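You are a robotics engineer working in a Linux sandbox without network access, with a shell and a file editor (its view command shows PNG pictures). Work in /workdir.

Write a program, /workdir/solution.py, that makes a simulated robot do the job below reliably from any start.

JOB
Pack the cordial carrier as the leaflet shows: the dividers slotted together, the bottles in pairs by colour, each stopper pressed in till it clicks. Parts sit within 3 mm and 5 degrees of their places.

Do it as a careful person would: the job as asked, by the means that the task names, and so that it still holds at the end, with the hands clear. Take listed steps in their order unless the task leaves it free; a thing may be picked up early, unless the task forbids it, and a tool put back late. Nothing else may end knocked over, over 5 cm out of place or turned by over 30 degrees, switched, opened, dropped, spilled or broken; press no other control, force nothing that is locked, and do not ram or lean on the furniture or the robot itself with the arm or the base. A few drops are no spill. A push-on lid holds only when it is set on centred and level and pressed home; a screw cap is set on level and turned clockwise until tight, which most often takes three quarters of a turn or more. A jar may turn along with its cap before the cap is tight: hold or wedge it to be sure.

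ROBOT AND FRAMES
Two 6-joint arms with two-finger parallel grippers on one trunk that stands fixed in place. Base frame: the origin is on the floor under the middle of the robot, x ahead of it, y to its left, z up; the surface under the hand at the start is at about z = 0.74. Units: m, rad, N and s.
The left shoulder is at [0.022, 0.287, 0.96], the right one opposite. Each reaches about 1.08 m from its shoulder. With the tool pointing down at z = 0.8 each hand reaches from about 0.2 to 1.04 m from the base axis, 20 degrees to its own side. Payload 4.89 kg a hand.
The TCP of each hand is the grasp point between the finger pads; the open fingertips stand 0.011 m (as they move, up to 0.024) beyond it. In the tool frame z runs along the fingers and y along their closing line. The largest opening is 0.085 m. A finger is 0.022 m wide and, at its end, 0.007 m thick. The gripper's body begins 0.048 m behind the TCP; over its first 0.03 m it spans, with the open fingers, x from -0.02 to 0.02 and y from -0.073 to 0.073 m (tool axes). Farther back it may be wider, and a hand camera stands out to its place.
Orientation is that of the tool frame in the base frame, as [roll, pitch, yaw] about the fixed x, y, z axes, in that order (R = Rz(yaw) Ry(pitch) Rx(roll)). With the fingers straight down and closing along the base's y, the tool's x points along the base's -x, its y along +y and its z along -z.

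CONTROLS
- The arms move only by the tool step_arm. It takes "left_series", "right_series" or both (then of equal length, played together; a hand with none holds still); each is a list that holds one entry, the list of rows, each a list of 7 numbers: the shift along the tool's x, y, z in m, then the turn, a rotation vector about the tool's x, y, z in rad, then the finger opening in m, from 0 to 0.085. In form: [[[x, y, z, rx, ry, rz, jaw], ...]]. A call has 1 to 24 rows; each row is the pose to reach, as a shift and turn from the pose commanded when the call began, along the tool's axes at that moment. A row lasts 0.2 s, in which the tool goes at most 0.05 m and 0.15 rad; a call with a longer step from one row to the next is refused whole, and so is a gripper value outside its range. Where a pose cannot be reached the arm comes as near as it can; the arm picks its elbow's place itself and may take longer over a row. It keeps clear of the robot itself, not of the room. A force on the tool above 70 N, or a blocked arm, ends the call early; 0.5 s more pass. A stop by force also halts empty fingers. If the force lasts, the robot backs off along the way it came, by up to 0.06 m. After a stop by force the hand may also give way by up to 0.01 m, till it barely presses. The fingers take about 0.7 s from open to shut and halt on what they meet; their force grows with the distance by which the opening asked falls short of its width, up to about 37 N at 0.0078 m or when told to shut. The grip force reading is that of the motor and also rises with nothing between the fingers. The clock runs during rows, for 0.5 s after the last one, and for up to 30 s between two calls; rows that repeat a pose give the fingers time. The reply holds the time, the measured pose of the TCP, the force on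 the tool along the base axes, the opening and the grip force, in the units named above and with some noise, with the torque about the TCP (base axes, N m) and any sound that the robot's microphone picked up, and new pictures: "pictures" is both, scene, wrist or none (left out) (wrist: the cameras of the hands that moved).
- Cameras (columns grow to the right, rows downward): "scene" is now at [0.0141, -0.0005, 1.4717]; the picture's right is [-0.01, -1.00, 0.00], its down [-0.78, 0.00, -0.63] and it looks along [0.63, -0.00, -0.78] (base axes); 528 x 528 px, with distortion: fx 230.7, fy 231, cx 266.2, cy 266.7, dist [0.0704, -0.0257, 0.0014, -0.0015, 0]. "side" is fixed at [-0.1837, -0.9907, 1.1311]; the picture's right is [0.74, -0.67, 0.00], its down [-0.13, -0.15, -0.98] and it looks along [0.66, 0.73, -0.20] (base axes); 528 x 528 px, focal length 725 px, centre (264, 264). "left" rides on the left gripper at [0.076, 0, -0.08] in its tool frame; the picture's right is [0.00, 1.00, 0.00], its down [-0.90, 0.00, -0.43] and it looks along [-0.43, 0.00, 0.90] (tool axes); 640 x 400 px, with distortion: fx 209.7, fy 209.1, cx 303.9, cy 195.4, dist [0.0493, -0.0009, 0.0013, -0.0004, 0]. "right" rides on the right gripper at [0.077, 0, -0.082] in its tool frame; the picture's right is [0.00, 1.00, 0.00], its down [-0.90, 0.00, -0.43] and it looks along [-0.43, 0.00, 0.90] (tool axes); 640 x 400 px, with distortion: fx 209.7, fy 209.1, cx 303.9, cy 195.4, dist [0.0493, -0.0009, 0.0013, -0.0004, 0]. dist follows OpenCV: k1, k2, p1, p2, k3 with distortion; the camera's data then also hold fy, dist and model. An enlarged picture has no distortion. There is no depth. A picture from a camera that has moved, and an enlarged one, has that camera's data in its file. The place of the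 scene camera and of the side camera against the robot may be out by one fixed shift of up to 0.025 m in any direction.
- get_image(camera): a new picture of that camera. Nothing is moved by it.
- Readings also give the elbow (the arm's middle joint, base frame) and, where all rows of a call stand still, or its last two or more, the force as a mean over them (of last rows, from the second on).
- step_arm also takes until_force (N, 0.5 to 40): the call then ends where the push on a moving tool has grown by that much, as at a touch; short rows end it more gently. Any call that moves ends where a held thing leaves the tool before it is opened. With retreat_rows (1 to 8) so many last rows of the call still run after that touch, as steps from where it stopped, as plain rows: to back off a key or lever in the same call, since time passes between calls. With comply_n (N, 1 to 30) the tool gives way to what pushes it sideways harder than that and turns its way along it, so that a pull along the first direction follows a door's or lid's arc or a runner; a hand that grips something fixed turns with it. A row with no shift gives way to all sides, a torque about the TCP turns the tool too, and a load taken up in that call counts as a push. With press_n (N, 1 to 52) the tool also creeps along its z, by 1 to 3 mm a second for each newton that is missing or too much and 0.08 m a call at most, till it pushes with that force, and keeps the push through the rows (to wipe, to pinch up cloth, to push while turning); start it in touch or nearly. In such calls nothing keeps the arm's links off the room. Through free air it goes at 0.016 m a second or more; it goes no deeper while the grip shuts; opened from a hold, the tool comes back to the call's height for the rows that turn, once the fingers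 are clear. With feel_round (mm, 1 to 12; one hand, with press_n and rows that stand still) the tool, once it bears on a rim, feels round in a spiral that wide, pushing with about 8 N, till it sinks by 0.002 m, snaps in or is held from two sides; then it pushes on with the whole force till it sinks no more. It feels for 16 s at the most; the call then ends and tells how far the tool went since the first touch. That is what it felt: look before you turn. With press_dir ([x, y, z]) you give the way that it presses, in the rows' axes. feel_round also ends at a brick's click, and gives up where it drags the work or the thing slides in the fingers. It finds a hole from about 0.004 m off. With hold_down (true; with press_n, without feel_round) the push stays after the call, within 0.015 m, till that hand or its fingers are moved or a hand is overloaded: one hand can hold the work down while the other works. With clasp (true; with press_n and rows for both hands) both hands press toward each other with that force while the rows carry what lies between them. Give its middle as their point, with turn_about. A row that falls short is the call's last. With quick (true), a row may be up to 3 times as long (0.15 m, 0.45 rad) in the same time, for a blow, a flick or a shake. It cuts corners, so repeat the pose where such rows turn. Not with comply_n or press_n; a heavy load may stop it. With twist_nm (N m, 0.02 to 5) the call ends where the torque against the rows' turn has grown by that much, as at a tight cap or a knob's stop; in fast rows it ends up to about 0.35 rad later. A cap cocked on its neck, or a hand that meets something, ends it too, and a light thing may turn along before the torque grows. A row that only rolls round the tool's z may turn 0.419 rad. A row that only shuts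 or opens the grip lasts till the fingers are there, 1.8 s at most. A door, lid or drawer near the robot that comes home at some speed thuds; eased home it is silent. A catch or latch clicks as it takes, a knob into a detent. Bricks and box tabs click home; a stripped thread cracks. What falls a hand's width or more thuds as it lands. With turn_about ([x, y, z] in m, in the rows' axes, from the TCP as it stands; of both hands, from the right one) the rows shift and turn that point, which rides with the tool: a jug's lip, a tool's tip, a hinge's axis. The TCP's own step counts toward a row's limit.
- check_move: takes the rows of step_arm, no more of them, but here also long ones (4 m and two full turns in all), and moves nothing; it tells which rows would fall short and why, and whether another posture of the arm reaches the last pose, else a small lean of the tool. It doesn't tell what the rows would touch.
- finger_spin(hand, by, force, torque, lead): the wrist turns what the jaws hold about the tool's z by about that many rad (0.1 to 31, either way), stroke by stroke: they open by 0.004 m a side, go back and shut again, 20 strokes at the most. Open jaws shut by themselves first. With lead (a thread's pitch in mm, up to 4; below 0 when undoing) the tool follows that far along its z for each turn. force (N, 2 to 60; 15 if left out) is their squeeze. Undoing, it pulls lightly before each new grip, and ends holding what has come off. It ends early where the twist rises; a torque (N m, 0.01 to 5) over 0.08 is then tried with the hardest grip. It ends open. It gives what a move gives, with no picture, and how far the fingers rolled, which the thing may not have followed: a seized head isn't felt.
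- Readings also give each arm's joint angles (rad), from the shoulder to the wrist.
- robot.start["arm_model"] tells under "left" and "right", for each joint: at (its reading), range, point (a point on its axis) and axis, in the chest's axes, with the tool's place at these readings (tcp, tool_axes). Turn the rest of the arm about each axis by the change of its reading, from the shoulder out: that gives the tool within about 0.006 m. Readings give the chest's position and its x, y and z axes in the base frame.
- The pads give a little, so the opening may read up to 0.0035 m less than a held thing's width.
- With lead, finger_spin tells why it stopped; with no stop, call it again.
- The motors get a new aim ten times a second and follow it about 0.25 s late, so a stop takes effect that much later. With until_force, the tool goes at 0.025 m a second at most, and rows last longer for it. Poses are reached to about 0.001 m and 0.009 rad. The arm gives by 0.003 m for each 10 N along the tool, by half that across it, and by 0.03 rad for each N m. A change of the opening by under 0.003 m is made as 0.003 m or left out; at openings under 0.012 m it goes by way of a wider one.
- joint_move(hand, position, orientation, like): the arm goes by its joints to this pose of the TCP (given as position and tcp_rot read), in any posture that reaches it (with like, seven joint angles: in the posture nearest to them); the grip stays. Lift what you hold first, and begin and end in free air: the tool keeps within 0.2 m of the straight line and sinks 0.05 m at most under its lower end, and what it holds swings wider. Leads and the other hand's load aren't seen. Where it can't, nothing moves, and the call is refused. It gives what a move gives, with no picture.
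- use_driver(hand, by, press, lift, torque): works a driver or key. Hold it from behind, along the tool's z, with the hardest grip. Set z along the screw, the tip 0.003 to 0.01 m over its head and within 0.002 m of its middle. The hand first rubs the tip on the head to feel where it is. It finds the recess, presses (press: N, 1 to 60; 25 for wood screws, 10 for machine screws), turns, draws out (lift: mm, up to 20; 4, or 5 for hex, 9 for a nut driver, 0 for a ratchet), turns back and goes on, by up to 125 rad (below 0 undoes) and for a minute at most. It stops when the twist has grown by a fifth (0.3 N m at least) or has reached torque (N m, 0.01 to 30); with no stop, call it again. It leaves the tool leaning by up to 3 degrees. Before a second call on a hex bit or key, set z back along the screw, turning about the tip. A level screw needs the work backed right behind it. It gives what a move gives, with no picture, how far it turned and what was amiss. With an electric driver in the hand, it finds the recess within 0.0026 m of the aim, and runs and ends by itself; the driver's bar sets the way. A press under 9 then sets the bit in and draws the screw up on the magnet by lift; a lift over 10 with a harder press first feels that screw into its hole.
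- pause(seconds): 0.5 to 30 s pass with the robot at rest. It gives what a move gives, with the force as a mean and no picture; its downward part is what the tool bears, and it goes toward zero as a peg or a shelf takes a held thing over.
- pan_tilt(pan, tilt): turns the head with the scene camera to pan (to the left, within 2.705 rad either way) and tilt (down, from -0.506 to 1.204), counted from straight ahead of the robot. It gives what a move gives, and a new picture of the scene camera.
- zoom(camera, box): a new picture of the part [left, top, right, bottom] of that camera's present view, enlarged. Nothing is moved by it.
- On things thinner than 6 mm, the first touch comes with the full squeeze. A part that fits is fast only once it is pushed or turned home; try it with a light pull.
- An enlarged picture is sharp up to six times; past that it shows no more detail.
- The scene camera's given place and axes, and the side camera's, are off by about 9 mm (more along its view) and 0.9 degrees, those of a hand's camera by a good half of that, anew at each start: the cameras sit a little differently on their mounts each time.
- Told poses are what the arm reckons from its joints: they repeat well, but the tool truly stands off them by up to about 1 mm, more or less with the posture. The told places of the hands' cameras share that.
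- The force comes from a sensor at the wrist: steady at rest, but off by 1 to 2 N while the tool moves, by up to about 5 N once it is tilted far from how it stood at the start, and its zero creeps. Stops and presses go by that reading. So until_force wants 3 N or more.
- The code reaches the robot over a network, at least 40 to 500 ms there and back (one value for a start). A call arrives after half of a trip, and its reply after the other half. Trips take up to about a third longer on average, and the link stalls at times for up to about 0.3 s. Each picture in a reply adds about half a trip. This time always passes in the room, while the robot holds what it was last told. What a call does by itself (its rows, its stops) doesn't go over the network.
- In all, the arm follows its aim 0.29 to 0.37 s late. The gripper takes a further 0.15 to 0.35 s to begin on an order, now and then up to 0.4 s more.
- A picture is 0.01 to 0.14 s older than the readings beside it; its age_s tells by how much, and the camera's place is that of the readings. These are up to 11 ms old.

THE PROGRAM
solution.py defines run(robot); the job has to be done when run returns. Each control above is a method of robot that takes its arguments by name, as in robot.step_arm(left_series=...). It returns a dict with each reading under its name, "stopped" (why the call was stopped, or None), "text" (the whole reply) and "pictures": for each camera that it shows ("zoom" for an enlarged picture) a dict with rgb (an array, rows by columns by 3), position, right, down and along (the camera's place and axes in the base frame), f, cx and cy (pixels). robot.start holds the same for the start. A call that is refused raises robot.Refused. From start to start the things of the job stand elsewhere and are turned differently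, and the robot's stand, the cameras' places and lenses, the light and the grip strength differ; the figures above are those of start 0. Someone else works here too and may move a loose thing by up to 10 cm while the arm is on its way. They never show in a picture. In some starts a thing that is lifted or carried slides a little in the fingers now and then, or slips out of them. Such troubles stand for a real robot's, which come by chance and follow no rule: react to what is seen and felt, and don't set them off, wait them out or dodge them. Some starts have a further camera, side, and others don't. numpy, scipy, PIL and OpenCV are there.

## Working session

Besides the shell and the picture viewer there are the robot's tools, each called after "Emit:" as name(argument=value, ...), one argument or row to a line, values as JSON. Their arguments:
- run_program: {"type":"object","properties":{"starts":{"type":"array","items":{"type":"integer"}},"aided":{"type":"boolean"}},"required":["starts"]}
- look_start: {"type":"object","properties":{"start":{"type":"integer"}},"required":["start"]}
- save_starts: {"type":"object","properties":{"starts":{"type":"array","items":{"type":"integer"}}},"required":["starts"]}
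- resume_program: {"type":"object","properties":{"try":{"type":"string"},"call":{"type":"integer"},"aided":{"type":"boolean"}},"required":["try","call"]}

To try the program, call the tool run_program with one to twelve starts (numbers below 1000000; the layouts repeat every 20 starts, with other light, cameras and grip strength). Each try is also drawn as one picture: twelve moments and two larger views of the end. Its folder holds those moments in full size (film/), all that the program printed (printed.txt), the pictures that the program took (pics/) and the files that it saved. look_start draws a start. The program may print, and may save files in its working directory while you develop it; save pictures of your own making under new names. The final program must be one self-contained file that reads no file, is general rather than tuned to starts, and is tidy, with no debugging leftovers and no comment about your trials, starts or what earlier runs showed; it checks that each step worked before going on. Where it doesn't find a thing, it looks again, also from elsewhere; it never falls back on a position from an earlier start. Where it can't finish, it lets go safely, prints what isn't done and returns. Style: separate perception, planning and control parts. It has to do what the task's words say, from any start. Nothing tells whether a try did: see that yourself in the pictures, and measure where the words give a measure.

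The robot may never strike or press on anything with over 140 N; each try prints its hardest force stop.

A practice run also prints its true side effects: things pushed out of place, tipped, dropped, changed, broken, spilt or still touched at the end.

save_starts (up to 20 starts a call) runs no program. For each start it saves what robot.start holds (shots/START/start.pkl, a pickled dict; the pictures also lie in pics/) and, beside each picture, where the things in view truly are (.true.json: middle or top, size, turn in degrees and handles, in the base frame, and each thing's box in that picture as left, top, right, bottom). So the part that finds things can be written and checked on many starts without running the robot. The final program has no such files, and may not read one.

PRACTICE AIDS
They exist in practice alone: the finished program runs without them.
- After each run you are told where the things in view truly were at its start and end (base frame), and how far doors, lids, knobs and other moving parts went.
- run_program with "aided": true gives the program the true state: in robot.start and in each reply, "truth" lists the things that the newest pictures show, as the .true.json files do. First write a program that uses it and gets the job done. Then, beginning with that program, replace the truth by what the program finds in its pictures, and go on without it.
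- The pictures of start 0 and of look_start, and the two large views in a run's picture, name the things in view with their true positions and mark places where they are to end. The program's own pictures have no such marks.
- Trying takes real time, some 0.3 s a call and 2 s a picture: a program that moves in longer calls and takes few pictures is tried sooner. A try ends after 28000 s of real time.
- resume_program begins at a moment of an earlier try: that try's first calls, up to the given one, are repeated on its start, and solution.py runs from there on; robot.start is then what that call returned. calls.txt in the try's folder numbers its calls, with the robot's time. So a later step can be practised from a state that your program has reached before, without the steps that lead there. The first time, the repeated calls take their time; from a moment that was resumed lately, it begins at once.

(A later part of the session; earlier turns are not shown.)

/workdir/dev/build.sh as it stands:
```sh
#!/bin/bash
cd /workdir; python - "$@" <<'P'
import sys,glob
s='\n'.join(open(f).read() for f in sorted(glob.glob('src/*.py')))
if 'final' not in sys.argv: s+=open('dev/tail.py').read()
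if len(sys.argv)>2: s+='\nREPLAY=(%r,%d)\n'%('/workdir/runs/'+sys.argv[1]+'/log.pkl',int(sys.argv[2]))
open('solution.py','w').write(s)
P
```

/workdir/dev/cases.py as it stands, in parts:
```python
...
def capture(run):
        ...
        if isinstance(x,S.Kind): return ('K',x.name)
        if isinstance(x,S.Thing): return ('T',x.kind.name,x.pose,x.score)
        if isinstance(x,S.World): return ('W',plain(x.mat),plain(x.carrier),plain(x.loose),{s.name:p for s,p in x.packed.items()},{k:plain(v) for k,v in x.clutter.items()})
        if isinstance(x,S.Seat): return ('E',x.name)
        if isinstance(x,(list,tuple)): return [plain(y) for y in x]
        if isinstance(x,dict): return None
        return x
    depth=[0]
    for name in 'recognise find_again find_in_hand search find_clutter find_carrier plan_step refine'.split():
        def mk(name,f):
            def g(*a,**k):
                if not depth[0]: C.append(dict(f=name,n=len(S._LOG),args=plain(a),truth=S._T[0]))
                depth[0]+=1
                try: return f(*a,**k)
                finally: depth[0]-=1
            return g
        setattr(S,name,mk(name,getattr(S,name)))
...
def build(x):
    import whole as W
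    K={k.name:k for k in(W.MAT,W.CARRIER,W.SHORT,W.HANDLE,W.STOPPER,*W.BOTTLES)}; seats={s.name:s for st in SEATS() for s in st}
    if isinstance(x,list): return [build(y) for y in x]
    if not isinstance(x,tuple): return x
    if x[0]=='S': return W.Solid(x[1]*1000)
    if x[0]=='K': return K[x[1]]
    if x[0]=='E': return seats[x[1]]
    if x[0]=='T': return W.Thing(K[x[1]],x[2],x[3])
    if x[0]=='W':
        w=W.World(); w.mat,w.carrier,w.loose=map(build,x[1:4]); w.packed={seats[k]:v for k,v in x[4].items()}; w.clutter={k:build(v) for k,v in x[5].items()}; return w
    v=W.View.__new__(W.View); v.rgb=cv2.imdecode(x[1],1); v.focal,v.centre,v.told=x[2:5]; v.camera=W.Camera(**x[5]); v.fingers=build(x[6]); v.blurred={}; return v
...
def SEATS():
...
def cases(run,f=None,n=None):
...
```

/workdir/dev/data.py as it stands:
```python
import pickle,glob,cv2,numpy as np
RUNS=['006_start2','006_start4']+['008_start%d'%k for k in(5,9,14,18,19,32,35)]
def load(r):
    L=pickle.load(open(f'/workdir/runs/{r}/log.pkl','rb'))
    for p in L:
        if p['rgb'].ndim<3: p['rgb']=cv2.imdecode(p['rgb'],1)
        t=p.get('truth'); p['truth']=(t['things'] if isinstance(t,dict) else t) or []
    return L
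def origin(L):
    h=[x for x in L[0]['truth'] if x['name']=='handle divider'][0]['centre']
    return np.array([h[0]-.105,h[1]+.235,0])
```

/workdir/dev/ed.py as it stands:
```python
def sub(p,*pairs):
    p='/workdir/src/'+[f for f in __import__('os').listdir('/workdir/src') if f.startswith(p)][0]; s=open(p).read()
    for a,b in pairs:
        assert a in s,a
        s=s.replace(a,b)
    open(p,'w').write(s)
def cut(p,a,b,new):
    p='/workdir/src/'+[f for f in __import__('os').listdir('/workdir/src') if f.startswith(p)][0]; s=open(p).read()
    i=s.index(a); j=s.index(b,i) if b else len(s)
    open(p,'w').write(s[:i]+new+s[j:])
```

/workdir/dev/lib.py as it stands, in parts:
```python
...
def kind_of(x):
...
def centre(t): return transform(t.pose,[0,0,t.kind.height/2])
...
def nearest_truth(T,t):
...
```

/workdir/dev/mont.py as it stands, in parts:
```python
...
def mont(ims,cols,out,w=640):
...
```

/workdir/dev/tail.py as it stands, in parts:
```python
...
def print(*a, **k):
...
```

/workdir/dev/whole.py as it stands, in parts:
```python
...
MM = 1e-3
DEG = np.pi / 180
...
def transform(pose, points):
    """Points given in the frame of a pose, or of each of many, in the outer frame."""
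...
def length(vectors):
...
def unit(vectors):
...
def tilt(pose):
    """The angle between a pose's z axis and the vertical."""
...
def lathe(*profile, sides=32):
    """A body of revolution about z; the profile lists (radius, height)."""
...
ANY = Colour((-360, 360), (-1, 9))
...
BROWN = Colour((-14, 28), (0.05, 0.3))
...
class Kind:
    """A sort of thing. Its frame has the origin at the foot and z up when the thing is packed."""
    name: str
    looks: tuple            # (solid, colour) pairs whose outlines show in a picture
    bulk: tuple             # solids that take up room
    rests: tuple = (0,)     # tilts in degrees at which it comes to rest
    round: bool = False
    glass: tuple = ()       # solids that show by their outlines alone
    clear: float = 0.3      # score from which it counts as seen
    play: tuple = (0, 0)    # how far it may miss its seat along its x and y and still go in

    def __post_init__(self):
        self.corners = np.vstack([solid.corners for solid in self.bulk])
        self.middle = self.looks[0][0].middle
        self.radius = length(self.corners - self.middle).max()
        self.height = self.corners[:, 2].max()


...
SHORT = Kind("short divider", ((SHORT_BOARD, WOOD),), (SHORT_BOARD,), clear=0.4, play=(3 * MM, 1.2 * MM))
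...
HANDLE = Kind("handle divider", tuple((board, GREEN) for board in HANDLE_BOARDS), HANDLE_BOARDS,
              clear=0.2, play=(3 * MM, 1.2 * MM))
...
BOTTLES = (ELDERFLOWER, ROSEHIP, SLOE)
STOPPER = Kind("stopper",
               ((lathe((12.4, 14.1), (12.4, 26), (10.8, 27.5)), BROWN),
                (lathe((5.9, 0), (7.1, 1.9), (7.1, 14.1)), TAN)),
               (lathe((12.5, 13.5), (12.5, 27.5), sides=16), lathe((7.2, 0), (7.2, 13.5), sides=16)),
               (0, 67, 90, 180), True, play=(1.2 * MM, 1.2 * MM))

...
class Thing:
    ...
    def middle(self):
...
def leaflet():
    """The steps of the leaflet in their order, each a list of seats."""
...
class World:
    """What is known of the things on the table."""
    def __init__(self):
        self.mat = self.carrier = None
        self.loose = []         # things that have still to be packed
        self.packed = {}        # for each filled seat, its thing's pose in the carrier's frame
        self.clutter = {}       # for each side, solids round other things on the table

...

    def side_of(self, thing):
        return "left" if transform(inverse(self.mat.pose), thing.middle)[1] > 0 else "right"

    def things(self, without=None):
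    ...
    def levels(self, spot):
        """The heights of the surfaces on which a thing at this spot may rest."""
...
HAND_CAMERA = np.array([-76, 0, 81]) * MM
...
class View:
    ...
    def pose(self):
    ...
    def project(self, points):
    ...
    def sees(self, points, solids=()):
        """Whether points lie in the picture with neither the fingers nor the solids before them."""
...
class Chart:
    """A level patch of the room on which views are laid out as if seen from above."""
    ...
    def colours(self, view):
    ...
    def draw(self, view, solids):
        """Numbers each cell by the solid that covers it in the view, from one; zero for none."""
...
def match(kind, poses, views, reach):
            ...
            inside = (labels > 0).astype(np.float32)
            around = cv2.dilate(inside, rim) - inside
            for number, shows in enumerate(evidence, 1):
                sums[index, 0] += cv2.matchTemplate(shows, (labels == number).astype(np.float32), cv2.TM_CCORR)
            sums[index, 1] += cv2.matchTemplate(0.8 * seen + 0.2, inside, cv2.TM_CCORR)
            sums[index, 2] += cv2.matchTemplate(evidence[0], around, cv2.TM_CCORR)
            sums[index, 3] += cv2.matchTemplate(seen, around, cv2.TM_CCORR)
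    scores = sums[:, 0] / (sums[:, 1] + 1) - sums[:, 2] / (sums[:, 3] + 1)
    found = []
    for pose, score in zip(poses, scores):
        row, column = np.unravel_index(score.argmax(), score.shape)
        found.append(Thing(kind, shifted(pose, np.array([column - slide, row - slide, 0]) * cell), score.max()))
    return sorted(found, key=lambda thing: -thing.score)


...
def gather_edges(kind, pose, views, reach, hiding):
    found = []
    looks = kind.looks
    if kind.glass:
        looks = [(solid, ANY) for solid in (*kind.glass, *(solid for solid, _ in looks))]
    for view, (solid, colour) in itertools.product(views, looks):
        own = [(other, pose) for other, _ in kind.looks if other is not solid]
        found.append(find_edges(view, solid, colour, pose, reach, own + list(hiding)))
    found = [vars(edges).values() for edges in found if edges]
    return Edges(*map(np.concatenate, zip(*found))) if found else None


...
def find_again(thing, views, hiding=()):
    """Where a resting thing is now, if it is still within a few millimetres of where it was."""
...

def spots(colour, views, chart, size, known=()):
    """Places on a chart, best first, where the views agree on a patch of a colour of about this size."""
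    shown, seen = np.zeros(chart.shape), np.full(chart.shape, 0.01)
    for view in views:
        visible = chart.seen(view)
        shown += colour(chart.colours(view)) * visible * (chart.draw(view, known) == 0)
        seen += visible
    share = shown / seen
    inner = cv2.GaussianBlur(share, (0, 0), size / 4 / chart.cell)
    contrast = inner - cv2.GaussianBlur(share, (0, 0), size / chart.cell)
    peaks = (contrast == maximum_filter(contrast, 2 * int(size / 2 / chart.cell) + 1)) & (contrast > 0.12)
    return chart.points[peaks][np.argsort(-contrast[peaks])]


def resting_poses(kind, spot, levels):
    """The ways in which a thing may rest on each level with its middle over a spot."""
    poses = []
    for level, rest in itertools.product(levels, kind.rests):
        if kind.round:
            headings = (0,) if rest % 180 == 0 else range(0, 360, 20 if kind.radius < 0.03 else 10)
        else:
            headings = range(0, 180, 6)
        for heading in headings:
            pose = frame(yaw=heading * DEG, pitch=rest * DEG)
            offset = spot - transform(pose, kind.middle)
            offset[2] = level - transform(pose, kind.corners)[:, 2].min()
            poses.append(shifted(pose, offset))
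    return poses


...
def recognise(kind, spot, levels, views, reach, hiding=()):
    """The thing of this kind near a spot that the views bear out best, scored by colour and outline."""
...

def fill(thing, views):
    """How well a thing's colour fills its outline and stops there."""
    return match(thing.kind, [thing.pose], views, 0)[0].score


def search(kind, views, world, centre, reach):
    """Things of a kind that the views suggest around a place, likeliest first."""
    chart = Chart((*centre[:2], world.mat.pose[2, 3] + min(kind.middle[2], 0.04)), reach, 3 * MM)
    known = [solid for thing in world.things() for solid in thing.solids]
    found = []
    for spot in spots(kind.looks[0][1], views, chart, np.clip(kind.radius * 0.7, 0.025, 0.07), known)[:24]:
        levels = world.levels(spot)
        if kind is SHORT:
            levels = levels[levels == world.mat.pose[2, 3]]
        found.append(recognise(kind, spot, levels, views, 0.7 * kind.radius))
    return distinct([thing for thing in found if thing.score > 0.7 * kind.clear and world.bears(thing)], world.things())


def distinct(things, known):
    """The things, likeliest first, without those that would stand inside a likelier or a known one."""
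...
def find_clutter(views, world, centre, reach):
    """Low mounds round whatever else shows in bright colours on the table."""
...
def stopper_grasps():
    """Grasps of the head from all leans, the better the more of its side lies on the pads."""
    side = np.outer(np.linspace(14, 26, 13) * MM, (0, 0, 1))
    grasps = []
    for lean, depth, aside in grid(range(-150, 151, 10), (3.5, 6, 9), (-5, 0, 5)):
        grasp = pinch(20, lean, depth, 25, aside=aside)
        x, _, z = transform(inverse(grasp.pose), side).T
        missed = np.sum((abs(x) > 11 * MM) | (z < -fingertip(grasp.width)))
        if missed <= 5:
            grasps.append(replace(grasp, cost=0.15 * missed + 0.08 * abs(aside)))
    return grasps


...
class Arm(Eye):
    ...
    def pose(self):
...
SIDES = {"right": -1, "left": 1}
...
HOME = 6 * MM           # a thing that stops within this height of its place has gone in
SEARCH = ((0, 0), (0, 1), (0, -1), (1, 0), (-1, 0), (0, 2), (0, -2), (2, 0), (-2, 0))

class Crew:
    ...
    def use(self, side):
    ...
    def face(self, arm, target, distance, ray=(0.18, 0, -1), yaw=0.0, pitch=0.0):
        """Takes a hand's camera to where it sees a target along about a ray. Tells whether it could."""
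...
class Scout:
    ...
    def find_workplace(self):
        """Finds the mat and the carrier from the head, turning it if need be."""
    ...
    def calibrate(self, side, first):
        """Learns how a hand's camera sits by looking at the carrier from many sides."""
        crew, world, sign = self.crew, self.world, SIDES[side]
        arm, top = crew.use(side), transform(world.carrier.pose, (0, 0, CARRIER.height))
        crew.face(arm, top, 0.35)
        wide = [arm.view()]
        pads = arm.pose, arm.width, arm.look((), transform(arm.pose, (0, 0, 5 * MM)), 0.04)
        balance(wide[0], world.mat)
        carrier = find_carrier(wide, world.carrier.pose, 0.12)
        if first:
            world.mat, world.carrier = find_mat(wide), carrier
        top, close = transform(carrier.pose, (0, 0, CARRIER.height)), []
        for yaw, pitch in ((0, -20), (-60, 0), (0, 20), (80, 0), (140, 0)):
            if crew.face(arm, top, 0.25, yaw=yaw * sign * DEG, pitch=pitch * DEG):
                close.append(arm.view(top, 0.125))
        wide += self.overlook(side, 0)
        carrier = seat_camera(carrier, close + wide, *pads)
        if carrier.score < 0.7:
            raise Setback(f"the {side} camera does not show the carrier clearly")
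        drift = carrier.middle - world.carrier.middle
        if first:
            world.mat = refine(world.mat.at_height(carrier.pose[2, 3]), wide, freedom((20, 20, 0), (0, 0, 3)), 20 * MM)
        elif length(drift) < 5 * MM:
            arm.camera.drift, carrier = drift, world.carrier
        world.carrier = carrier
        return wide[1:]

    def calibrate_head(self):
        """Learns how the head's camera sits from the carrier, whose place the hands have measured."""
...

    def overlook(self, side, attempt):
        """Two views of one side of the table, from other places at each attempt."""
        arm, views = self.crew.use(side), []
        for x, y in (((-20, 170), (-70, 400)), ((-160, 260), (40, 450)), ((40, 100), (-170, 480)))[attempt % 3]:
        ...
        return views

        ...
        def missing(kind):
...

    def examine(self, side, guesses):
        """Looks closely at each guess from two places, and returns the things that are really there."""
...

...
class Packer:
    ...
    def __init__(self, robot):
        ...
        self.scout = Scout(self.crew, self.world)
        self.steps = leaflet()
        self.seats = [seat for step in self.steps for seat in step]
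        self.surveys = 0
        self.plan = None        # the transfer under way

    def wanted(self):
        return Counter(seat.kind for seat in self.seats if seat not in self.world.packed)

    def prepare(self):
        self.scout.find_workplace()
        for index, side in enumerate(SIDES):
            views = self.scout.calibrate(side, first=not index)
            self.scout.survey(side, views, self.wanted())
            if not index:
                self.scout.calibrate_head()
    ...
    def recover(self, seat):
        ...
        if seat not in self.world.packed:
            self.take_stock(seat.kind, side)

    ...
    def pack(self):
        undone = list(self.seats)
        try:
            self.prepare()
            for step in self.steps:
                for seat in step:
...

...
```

```bash
cd /workdir/dev && export OMP_NUM_THREADS=1; python - <<'E'
from ed import *
sub('b_',('''    clear: float = 0.3 ''','''    faces: tuple = ()       # flat faces whose rims show within its outline
    clear: float = 0.3 '''),
('''               (0, 67, 90, 180), True, play=''','''               (0, 67, 90, 180), True, faces=(lathe((10.8, 27.4), (10.8, 27.6)),), play='''))
sub('c_',('''    looks = kind.looks
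    if kind.glass:''','''    looks = [*kind.looks, *((face, ANY) for face in kind.faces)]
    if kind.glass:'''))
sub('d_',('''        if missed <= 5:
            grasps.append(replace(grasp, cost=0.15 * missed + 0.08 * abs(aside)))''','''        end_on = unit(transform(grasp.pose, HAND_CAMERA) - STOPPER.middle)[2] > np.cos(24 * DEG)
        if missed <= 5:
            grasps.append(replace(grasp, cost=0.15 * missed + 0.08 * abs(aside) + 3 * end_on))'''),
('''the better the more of its side lies on the pads."""''','''best with much of it on the pads and its side to the camera."""'''))
E
cat > q.py <<'E'
from lib import *
from cases import *
import pickle,glob
K0=replace(STOPPER,faces=()); out=[]
for run in sys.argv[1:]:
    for c in capture(run):
        if c['f']=='recognise' and c['args'][0][1]=='stopper':
            a=build(c['args']); row=[]
            for K in(K0,STOPPER):
                r=recognise(K,*a[1:]); x=nearest_truth(c['truth'],Thing(STOPPER,r.pose)); row+=[r.score,*((centre(r)-x['centre'])*1000),tilt(r.pose)/DEG-x['tilt']]
            out.append(('ex',run,c['n'],x['tilt'],*row))
        if c['f']=='find_again' and c['args'][0][1]=='stopper':
            a=build(c['args']); row=[]
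            for K in(K0,STOPPER):
                r=find_again(Thing(K,a[0].pose),*a[1:]); x=nearest_truth(c['truth'],Thing(STOPPER,r.pose)); row+=[r.score,*((centre(r)-x['centre'])*1000),tilt(r.pose)/DEG-x['tilt']]
            out.append(('ag',run,c['n'],x['tilt'],*row))
pickle.dump(out,open('/tmp/o%s.pkl'%sys.argv[1],'wb'))
E
timeout 560 python q.py 014_start2 014_start14 014_start9 011_start1 014_start6 & timeout 560 python q.py 014_start5 014_start15 011_start13 011_start8 014_start7; wait; python - <<'E'
import pickle,numpy as np
np.set_printoptions(suppress=True,precision=2,linewidth=200)
O=pickle.load(open('/tmp/o014_start2.pkl','rb'))+pickle.load(open('/tmp/o014_start5.pkl','rb'))
for k in('ex','ag'):
    R=[o for o in O if o[0]==k]; A=np.array([o[3:] for o in R]); runs=np.array([o[1] for o in R])
    for u in set(runs):
        for s in(2,7): A[runs==u,s:s+3]-=np.median(A[runs==u,s:s+3],0)
    real=np.abs(A[:,2:4]).max(1)<8
    for lo,hi in((0,20),(20,150),(150,181)):
        B=A[real&(A[:,0]>=lo)&(A[:,0]<hi)]; print(k,lo,len(B),'old',np.percentile(B[:,1],[0,10,50]),np.sqrt((B[:,2:6]**2).mean(0)),'new',np.percentile(B[:,6],[0,10,50]),np.sqrt((B[:,7:]**2).mean(0)))
    print(' false',A[~real][:,[1,6]].round(2).tolist())
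E
```

```text
ex 0 46 old [0.44 0.53 0.63] [0.34 0.22 0.56 1.47] new [0.45 0.54 0.61] [0.21 0.22 0.52 0.  ]
ex 20 27 old [0.45 0.55 0.67] [0.42 0.47 0.75 1.85] new [0.48 0.55 0.69] [0.42 0.46 0.71 1.86]
ex 150 2 old [0.62 0.62 0.62] [0.13 0.19 0.04 0.  ] new [0.62 0.62 0.62] [0.14 0.19 0.04 0.  ]
 false []
ag 0 106 old [0.62 0.68 0.79] [0.57 0.45 0.33 0.94] new [0.59 0.68 0.77] [0.55 0.45 0.32 0.95]
ag 20 25 old [0.48 0.68 0.75] [0.98 0.71 0.63 1.7 ] new [0.51 0.67 0.77] [0.8  0.68 0.56 1.55]
ag 150 2 old [0.73 0.74 0.74] [0.64 1.27 0.12 0.  ] new [0.7  0.7  0.72] [0.66 2.03 0.07 0.  ]
 false [[0.44, 0.53], [0.16, 0.34]]
```

```bash
cd /workdir && grep -n "stoppe" runs/014_start2/log.txt | grep "examine\|plan_step\|search\|survey" | cut -d: -f2 | cut -c1-130 | head -40;  awk '$1>=510 && $1<=540' runs/014_start14/log.txt | cut -c1-140
```

```text
46 68 search stopper 0.77 0.71 0.69 0.67 0.54 (6s)
56 83 examine stoppe 0.63 [563.9,-425.5,755.0] t180 ERR[0.9,1.5,1.0] T180
56 83 examine stoppe 0.62 [641.5,-304.3,766.6] t0 ERR[0.5,0.7,1.6] T0
56 83 examine stoppe 0.68 [690.8,-340.1,770.0] t0 ERR[0.8,0.9,1.0] T0
64 92 examine stoppe 0.72 [748.4,-340.3,770.9] t0 ERR[0.4,0.7,1.9] T0
64 92 examine stoppe 0.73 [798.1,-394.8,764.6] t90 ERR[1.1,1.2,1.6] T90
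64 92 survey right {'short '
112 158 search stopper  
112 158 survey left {'short '
356 580 plan_step stopper of the far yellow bottle right [1.0,-0.0,0.0]>[30.0,-0.0,0.0] cost 1.4 (4s)
391 645 plan_step stopper of the far red bottle right [-89.0,-0.0,0.0]>[1.0,-0.0,0.0] cost 1.6 
429 710 plan_step stopper of the far purple bottle right [-17.0,-0.0,0.0]>[1.0,-0.0,0.0] cost 1.6 
462 765 plan_step stopper of the near yellow bottle right DETOUR [-2.0,10.0,0.0]>[-60.0,10.0,0.0] cost 8.8 
493 821 examine stoppe 0.69 [748.2,167.5,765.2] t90 ERR[0.2,1.5,2.2] T90
493 821 plan_step stopper of the near yellow bottle left [-60.0,40.0,0.0]>[-44.0,-50.0,0.0] cost 8.8 
535 895 plan_step stopper of the near red bottle left DETOUR [-90.0,-40.0,-0.0]>[60.0,50.0,0.0] cost 21.6 
568 955 examine stoppe 0.73 [674.9,165.1,764.9] t89 ERR[0.9,1.1,0.9] T90
568 955 plan_step stopper of the near red bottle left [-120.0,39.0,0.0]>[-15.0,-50.0,0.0] cost 10.0 
602 1016 plan_step stopper of the near purple bottle NONE 
609 1026 search stopper  
617 1041 search stopper  (5s)
617 1041 plan_step stopper of the near purple bottle NONE 
623 1054 search stopper 0.70 (5s)
629 1066 examine stoppe 0.62 [696.7,-491.8,755.1] t180 ERR[0.7,1.2,1.1] T180
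629 1066 survey right {'stoppe'
629 1066 plan_step stopper of the near purple bottle right DETOUR [31.0,50.0,0.0]>[150.0,-40.0,0.0] cost 20.2 
661 1126 examine stoppe 0.78 [635.0,155.4,764.6] t89 ERR[1.0,1.4,0.6] T90
661 1126 plan_step stopper of the near purple bottle left [-30.0,-49.0,0.0]>[45.0,40.0,0.0] cost 9.7 
710 1208 search stopper  
718 1223 search stopper 0.56 (5s)
724 1236 examine stoppe 0.73 [418.1,-371.0,754.0] t89 ERR[1.1,1.0,1.0] T90
724 1236 survey right {'stoppe'
724 1236 plan_step stopper of the near purple bottle right DETOUR [-41.0,11.0,0.0]>[60.0,10.0,0.0] cost 7.9 
759 1295 examine stoppe 0.73 [639.3,163.4,764.1] t90 ERR[0.3,1.4,1.1] T90
759 1295 plan_step stopper of the near purple bottle left [-119.0,40.0,0.0]>[-14.0,-50.0,0.0] cost 10.7 
516 965 EVENT ['heard: thud'] stopped in row 11 (right hand): the held thing left the tool; the commanded pose is now the measured one
517 967 PRINT stopper of the near red bottle: the stopper slipped out of the fingers
524 978 search stopper 0.73 0.66 
530 989 examine stoppe 0.60 [805.8,-440.2,752.9] t90 ERR[0.8,0.8,0.9] T90
536 997 examine stoppe 0.64 [856.2,-207.2,764.7] t89 ERR[1.2,0.8,0.7] T90
536 997 survey right {'stoppe': 2} clutter 0 (4s)
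536 997 plan_step stopper of the near red bottle right [98.0,40.0,0.0]>[15.0,-50.0,0.0] cost 9.1 
540 1007 find_again stoppe 0.71 [806.2,-439.7,753.0] t90 ERR[1.2,1.3,1.0] T90 moved[0.4,0.5,0.1] fill 0.83 
```

```bash
cd /workdir/dev && export OMP_NUM_THREADS=1; cat > q.py <<'E'
from lib import *
from cases import *
ims=[]
for n,p in((46,(.696,-.493,.754)),(609,(.696,-.493,.754)),(710,(.417,-.372,.753))):
  for c in cases('014_start2','search',n):
    kind,V,w,cen,reach=c['args']
    if kind is not STOPPER: continue
    p=np.array(p); chart=Chart((*cen[:2],w.mat.pose[2,3]+min(kind.middle[2],.04)),reach,3*MM); known=[s for t in w.things() for s in t.solids]
    S=spots(kind.looks[0][1],V,chart,.025,known); d=length(S[:,:2]-p[:2]); print(n,len(S),d.argmin(),d.min(),[v.sees(p[None])[0] for v in V])
    r=recognise(kind,S[d.argmin()],w.levels(p),V,.7*kind.radius); print(r.score,r.middle,tilt(r.pose)/DEG)
    for v in V:
        im=v.rgb[...,::-1].copy(); u=v.project(p).astype(int); cv2.circle(im,tuple(map(int,u)),25,(0,255,255),1); ims.append(im)
mont(ims[:6],3,'/workdir/pics/a.png',520)
E
timeout 500 python q.py
```

```text
46 27 15 0.030037605468433943 [np.True_, np.True_]
0.21936258135692113 [ 0.7  -0.48  0.75] 90.16099585091109
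609 9 0 0.510432223501491 [np.False_, np.False_]
0.16433370208610462 [ 0.92 -0.01  0.75] 90.43939198572167
710 10 0 0.6167355136880336 [np.False_, np.False_]
0.1340031910276608 [ 0.93 -0.03  0.76] 66.67791259295285
```

View /workdir/pics/a.png

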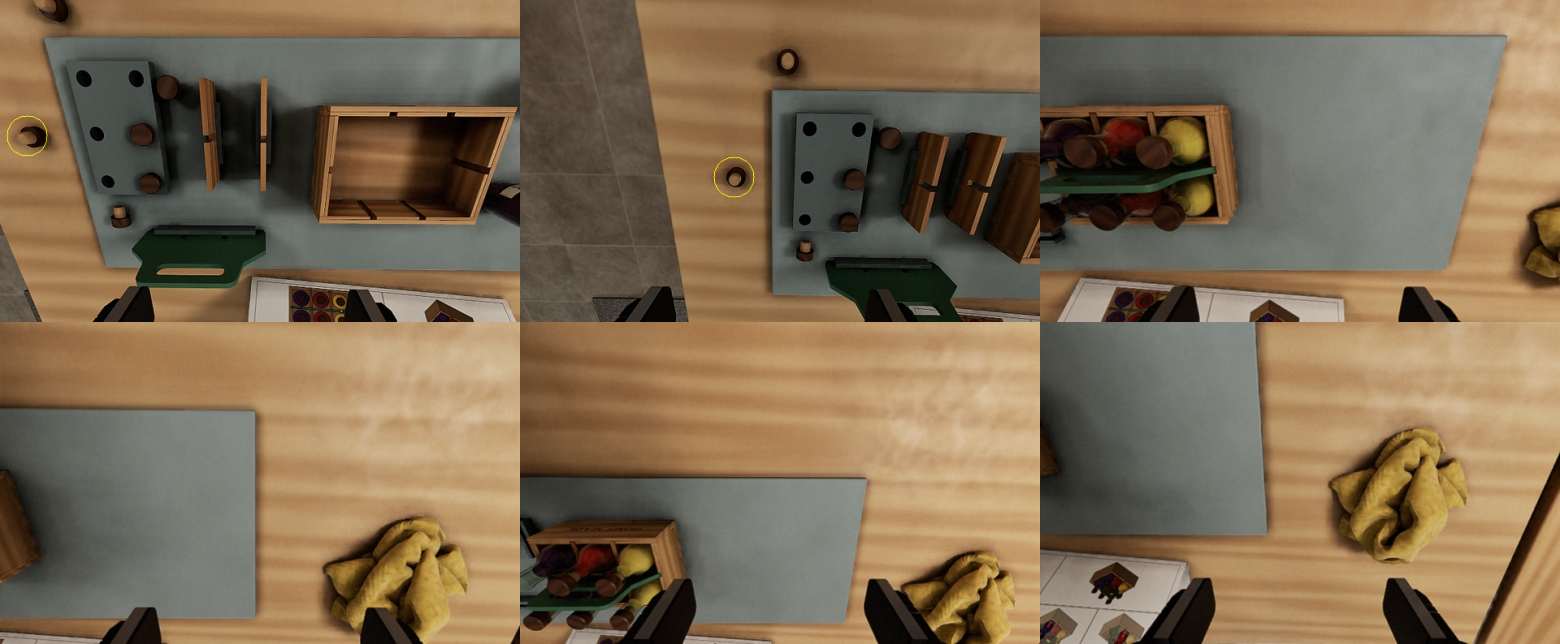

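```bash
cd /workdir/dev && export OMP_NUM_THREADS=1; cat > mk2.py <<'E'
from lib import *
from cases import *
import glob,pickle
out=[]
for f in sorted(glob.glob('/workdir/runs/01[1-9]_*/cases.pkl')+glob.glob('/workdir/runs/0[2-9]*/cases.pkl')):
    run=f.split('/')[-2]
    out+=[dict(c,run=run) for c in capture(run) if c['f']=='search' and c['args'][0][1]=='stopper' and c['args'][3][1]<c['args'][2][1][2][1,3]]
pickle.dump(out,open('/workdir/dev/srch.pkl','wb')); print(len(out))
E
timeout 300 python mk2.py; cat > q.py <<'E'
from lib import *
from cases import *
import pickle
C=pickle.load(open('srch.pkl','rb')); ims=[]
for c in C:
    kind,V,w,cen,reach=build(c['args']); chart=Chart((*cen[:2],w.mat.pose[2,3]+min(kind.middle[2],.04)),reach,3*MM); known=[s for t in w.things() for s in t.solids]
    S=spots(BROWN,V,chart,.025,known); T=[np.array(x['centre']) for x in c['truth'] if kind_of(x) is STOPPER and x['centre'][2]<.8]
    print(c['run'],c['n'],len(S),[(int(length(S[:,:2]-p[:2]).argmin()),int(1000*length(S[:,:2]-p[:2]).min())) for p in T])
    if len(ims)<8 and (c['run'],c['n']) in(('014_start2',46),('014_start5',46),('014_start14',46),('014_start15',46),('011_start3',46)):
        ims.append(np.hstack([np.clip(chart.colours(V[1])[:150,30:160,::-1],0,255).astype(np.uint8),np.repeat((255*BROWN(chart.colours(V[1]))[:150,30:160,None]).astype(np.uint8),3,2)]))
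mont(ims,2,'/workdir/pics/a.png',780)
E
timeout 500 python q.py
```

```text
30
011_start1 42 29 [(4, 2), (2, 2), (0, 2), (1, 2), (3, 3), (8, 9)]
011_start13 42 21 [(4, 4), (5, 5), (0, 2), (3, 4), (1, 4), (2, 3)]
011_start19 42 22 [(0, 2), (5, 2), (2, 1), (1, 1), (3, 1), (4, 3)]
011_start3 42 28 [(0, 0), (3, 4), (7, 11), (2, 1), (1, 1), (4, 2)]
011_start3 142 30 [(0, 0), (3, 6), (8, 11), (1, 1), (2, 1), (4, 3)]
011_start5 42 18 [(2, 1), (5, 2), (1, 0), (0, 2), (4, 11), (3, 4)]
011_start5 546 15 [(0, 2)]
011_start5 558 15 [(0, 2)]
011_start5 570 16 [(0, 2)]
011_start5 582 14 [(0, 2)]
011_start5 594 16 [(0, 2)]
011_start5 606 17 [(0, 2)]
011_start5 618 17 [(0, 2)]
011_start5 630 17 [(0, 2)]
011_start8 43 24 [(4, 2), (5, 7), (1, 1), (2, 0), (0, 1), (3, 1)]
014_start10 43 25 [(5, 2), (0, 1), (3, 1), (1, 1), (2, 4), (4, 3)]
014_start14 42 25 [(3, 5), (2, 2), (5, 13), (0, 2), (4, 4), (1, 1)]
014_start14 524 25 [(1, 16), (0, 8)]
014_start15 42 26 [(3, 4), (2, 4), (1, 3), (4, 9), (5, 3), (0, 1)]
014_start16 42 26 [(4, 2), (3, 2), (1, 2), (2, 0), (0, 0), (5, 1)]
014_start17 42 20 [(0, 2), (5, 1), (3, 1), (1, 3), (2, 4), (4, 2)]
014_start2 46 27 [(16, 24), (0, 1), (15, 30), (1, 2), (3, 9), (2, 4)]
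014_start2 617 20 [(11, 30)]
014_start2 623 27 [(8, 26)]
014_start2 718 28 [(0, 12)]
014_start5 42 19 [(2, 1), (5, 1), (1, 1), (0, 3), (4, 11), (3, 4)]
014_start5 481 19 [(1, 1), (16, 289), (0, 4)]
014_start6 42 25 [(4, 3), (3, 4), (2, 0), (1, 2), (0, 1), (5, 0)]
014_start7 42 27 [(0, 1), (3, 4), (1, 3), (5, 2), (2, 2), (4, 1)]
014_start9 43 25 [(6, 5), (4, 3), (0, 5), (3, 3), (2, 4), (1, 5)]
```

View /workdir/pics/a.png

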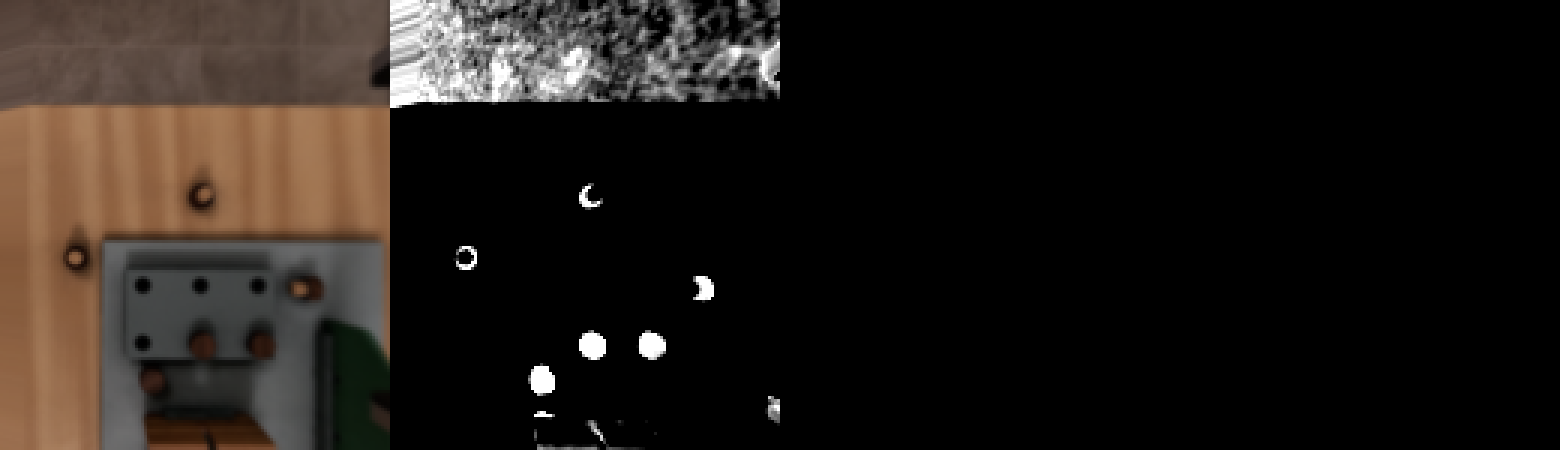

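```bash
cd /workdir/dev && export OMP_NUM_THREADS=1; python - <<'E'
from ed import *
cut('c_','def spots(','def resting_poses','''def patches(colour, views, chart, size, known):
    """How well the views agree, at each place on a chart, on a patch of a colour of about this size."""
    shown, seen = np.zeros(chart.shape), np.full(chart.shape, 0.01)
    for view in views:
        visible = chart.seen(view)
        shown += colour(chart.colours(view)) * visible * (chart.draw(view, known) == 0)
        seen += visible
    inner, outer = (cv2.GaussianBlur(shown / seen, (0, 0), blur / chart.cell) for blur in (size / 4, size))
    return inner - outer


def spots(kind, views, world, centre, reach):
    """Places around a centre, likeliest first, where a thing of this kind may be."""
    size, top = np.clip(kind.radius * 0.7, 0.025, 0.07), world.mat.pose[2, 3] + min(kind.middle[2], 0.04)
    known = [solid for thing in world.things() for solid in thing.solids]
    charts = [Chart((*centre[:2], top - lower * MM), reach, 3 * MM) for lower in (0, 12, 24)]
    contrast = np.max([patches(kind.looks[0][1], views, chart, size, known) for chart in charts], 0)
    peaks = (contrast == maximum_filter(contrast, 2 * int(size / 2 / charts[0].cell) + 1)) & (contrast > 0.12)
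    return charts[0].points[peaks][np.argsort(-contrast[peaks])]


''')
cut('c_','    chart = Chart((*centre[:2], world.mat.pose[2, 3] + min(kind.middle[2], 0.04))','        levels = world.levels(spot)','''    found = []
    for spot in spots(kind, views, world, centre, reach)[:24]:
''')
E
cat > q.py <<'E'
from lib import *
from cases import *
import pickle
C=pickle.load(open('srch.pkl','rb')); ims=[]
for c in C:
    kind,V,w,cen,reach=build(c['args']); cen=cen-[.05,0,0]; reach=(.34,.34)
    S=spots(kind,V,w,cen,reach); T=[np.array(x['centre']) for x in c['truth'] if kind_of(x) is STOPPER and x['centre'][2]<.8]
    if c['run']!='011_start5' or c['n']<560: print(c['run'],c['n'],len(S),' '.join('%d/%d'%(int(length(S[:,:2]-p[:2]).argmin()),int(1000*length(S[:,:2]-p[:2]).min())) for p in T))
E
timeout 500 python q.py
```

```text
011_start1 42 32 4/2 0/4 1/3 2/3 3/3 8/12
011_start13 42 19 4/3 5/7 1/3 3/2 2/4 0/1
011_start19 42 26 0/1 1/1 3/1 2/1 4/1 5/1
011_start3 42 30 0/1 3/4 6/7 2/2 1/1 4/1
011_start3 142 31 0/1 3/4 5/7 1/2 2/1 4/3
011_start5 42 20 2/0 4/5 1/1 0/3 3/6 5/6
011_start5 546 17 0/5
011_start5 558 16 0/3
011_start8 43 26 4/1 5/7 2/2 3/1 1/0 0/2
014_start10 43 24 5/2 0/2 3/1 2/2 1/3 4/1
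014_start14 42 24 2/2 0/0 4/7 1/3 5/3 3/2
014_start14 524 23 0/7 1/8
014_start15 42 30 2/1 3/2 1/2 4/9 5/5 0/2
014_start16 42 25 4/1 3/1 1/2 2/1 0/1 5/0
014_start17 42 20 1/2 5/6 3/1 2/3 0/4 4/3
014_start2 46 27 6/9 0/1 5/9 2/3 3/13 1/2
014_start2 617 22 1/9
014_start2 623 34 4/9
014_start2 718 32 0/8
014_start5 42 19 2/1 4/6 1/1 0/3 3/6 5/6
014_start5 481 17 0/3 13/341 1/4
014_start6 42 26 2/2 4/2 3/1 0/3 1/2 5/0
014_start7 42 30 0/2 2/2 1/4 5/2 3/4 4/1
014_start9 43 28 5/6 4/2 2/5 3/4 1/2 0/3
```

```bash
cd /workdir/dev && python - <<'E'
from ed import *
sub('b_',('''        self.mat = self.carrier = None
        self.loose = [] ''','''        self.mat = self.carrier = None
        self.steps = leaflet()
        self.seats = [seat for step in self.steps for seat in step]
        self.loose = [] '''),
('''    def side_of(self''','''    def missing(self):
        """How many things of each kind are neither packed nor known to lie anywhere."""
        wanted = Counter(seat.kind for seat in self.seats if seat not in self.packed)
        return wanted - Counter(thing.kind for thing in self.loose)

    def forget(self, side):
        self.loose = [thing for thing in self.loose if self.side_of(thing) != side]

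    def side_of(self'''))
sub('f_',('''SEARCH = ((0''','''LOOKOUTS = (((-20, 170), (-70, 400)), ((-160, 260), (40, 450)),     # pairs of places, from the mat's middle,
            ((40, 100), (-170, 480)), ((-300, 100), (-300, 380)))   # over which one side is looked at
SEARCH = ((0'''),
('wide += self.overlook(side, 0)','wide += self.overlook(side, LOOKOUTS[0])'))
cut('f_','    def overlook','    def examine','''    def overlook(self, side, lookout):
        """Views of one side of the table from over each place of a lookout."""
        arm, views = self.crew.use(side), []
        for x, y in lookout:
            target = transform(self.world.mat.pose, np.array([x, y * SIDES[side], 0]) * MM)
            self.crew.face(arm, target, 0.37)
            views.append(arm.view(target, 0.21 if lookout is LOOKOUTS[0] else 0.25))
        return views

    def survey(self, side, views):
        """Looks for the missing things in views of one side of the table."""
        world = self.world
        centre = transform(world.mat.pose, (-0.09, 0.3 * SIDES[side], 0))
        for kinds in (BOTTLES, (HANDLE, SHORT), (STOPPER,)):
            guesses = {kind: search(kind, views, world, centre, 0.34) for kind in kinds if kind in world.missing()}
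            while batch := [guesses[kind].pop(0) for kind in guesses for _ in guesses[kind][:world.missing()[kind]]]:
                world.loose += distinct(self.examine(side, batch), world.things())
        world.clutter[side] = find_clutter(views, world, centre, (0.34, 0.45)) or world.clutter.get(side, [])

    def take_stock(self, sides, lookouts=LOOKOUTS):
        """Looks over the table from place after place till every thing is accounted for."""
        for lookout, side in itertools.product(lookouts, sides):
            if lookout is LOOKOUTS[0]:
                self.world.forget(side)
            if self.world.missing():
                self.survey(side, self.overlook(side, lookout))
            if not self.world.missing():
                return

''')
cut('f_','        self.steps = leaflet()','    def fill','''        self.plan = None        # the transfer under way

    def prepare(self):
        self.scout.find_workplace()
        for index, side in enumerate(SIDES):
            self.scout.survey(side, self.scout.calibrate(side, first=not index))
            if not index:
                self.scout.calibrate_head()
        self.scout.take_stock(SIDES, LOOKOUTS[1:])

''')
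sub('f_',('self.take_stock(seat.kind, side)','self.scout.take_stock((side, *(SIDES.keys() - {side})))'),
('undone = list(self.seats)','undone = list(self.world.seats)'),('for step in self.steps:','for step in self.world.steps:'))
E
python - <<'E'
s=open('/workdir/dev/cases.py').read()
s=s.replace("w=W.World(); w.mat","w=W.World(); w.steps=SEATS(); w.seats=list(seats.values()); w.mat")
open('/workdir/dev/cases.py','w').write(s)
E
./build.sh; cd ..; python -c "import solution"
```

```text
(no output)
```

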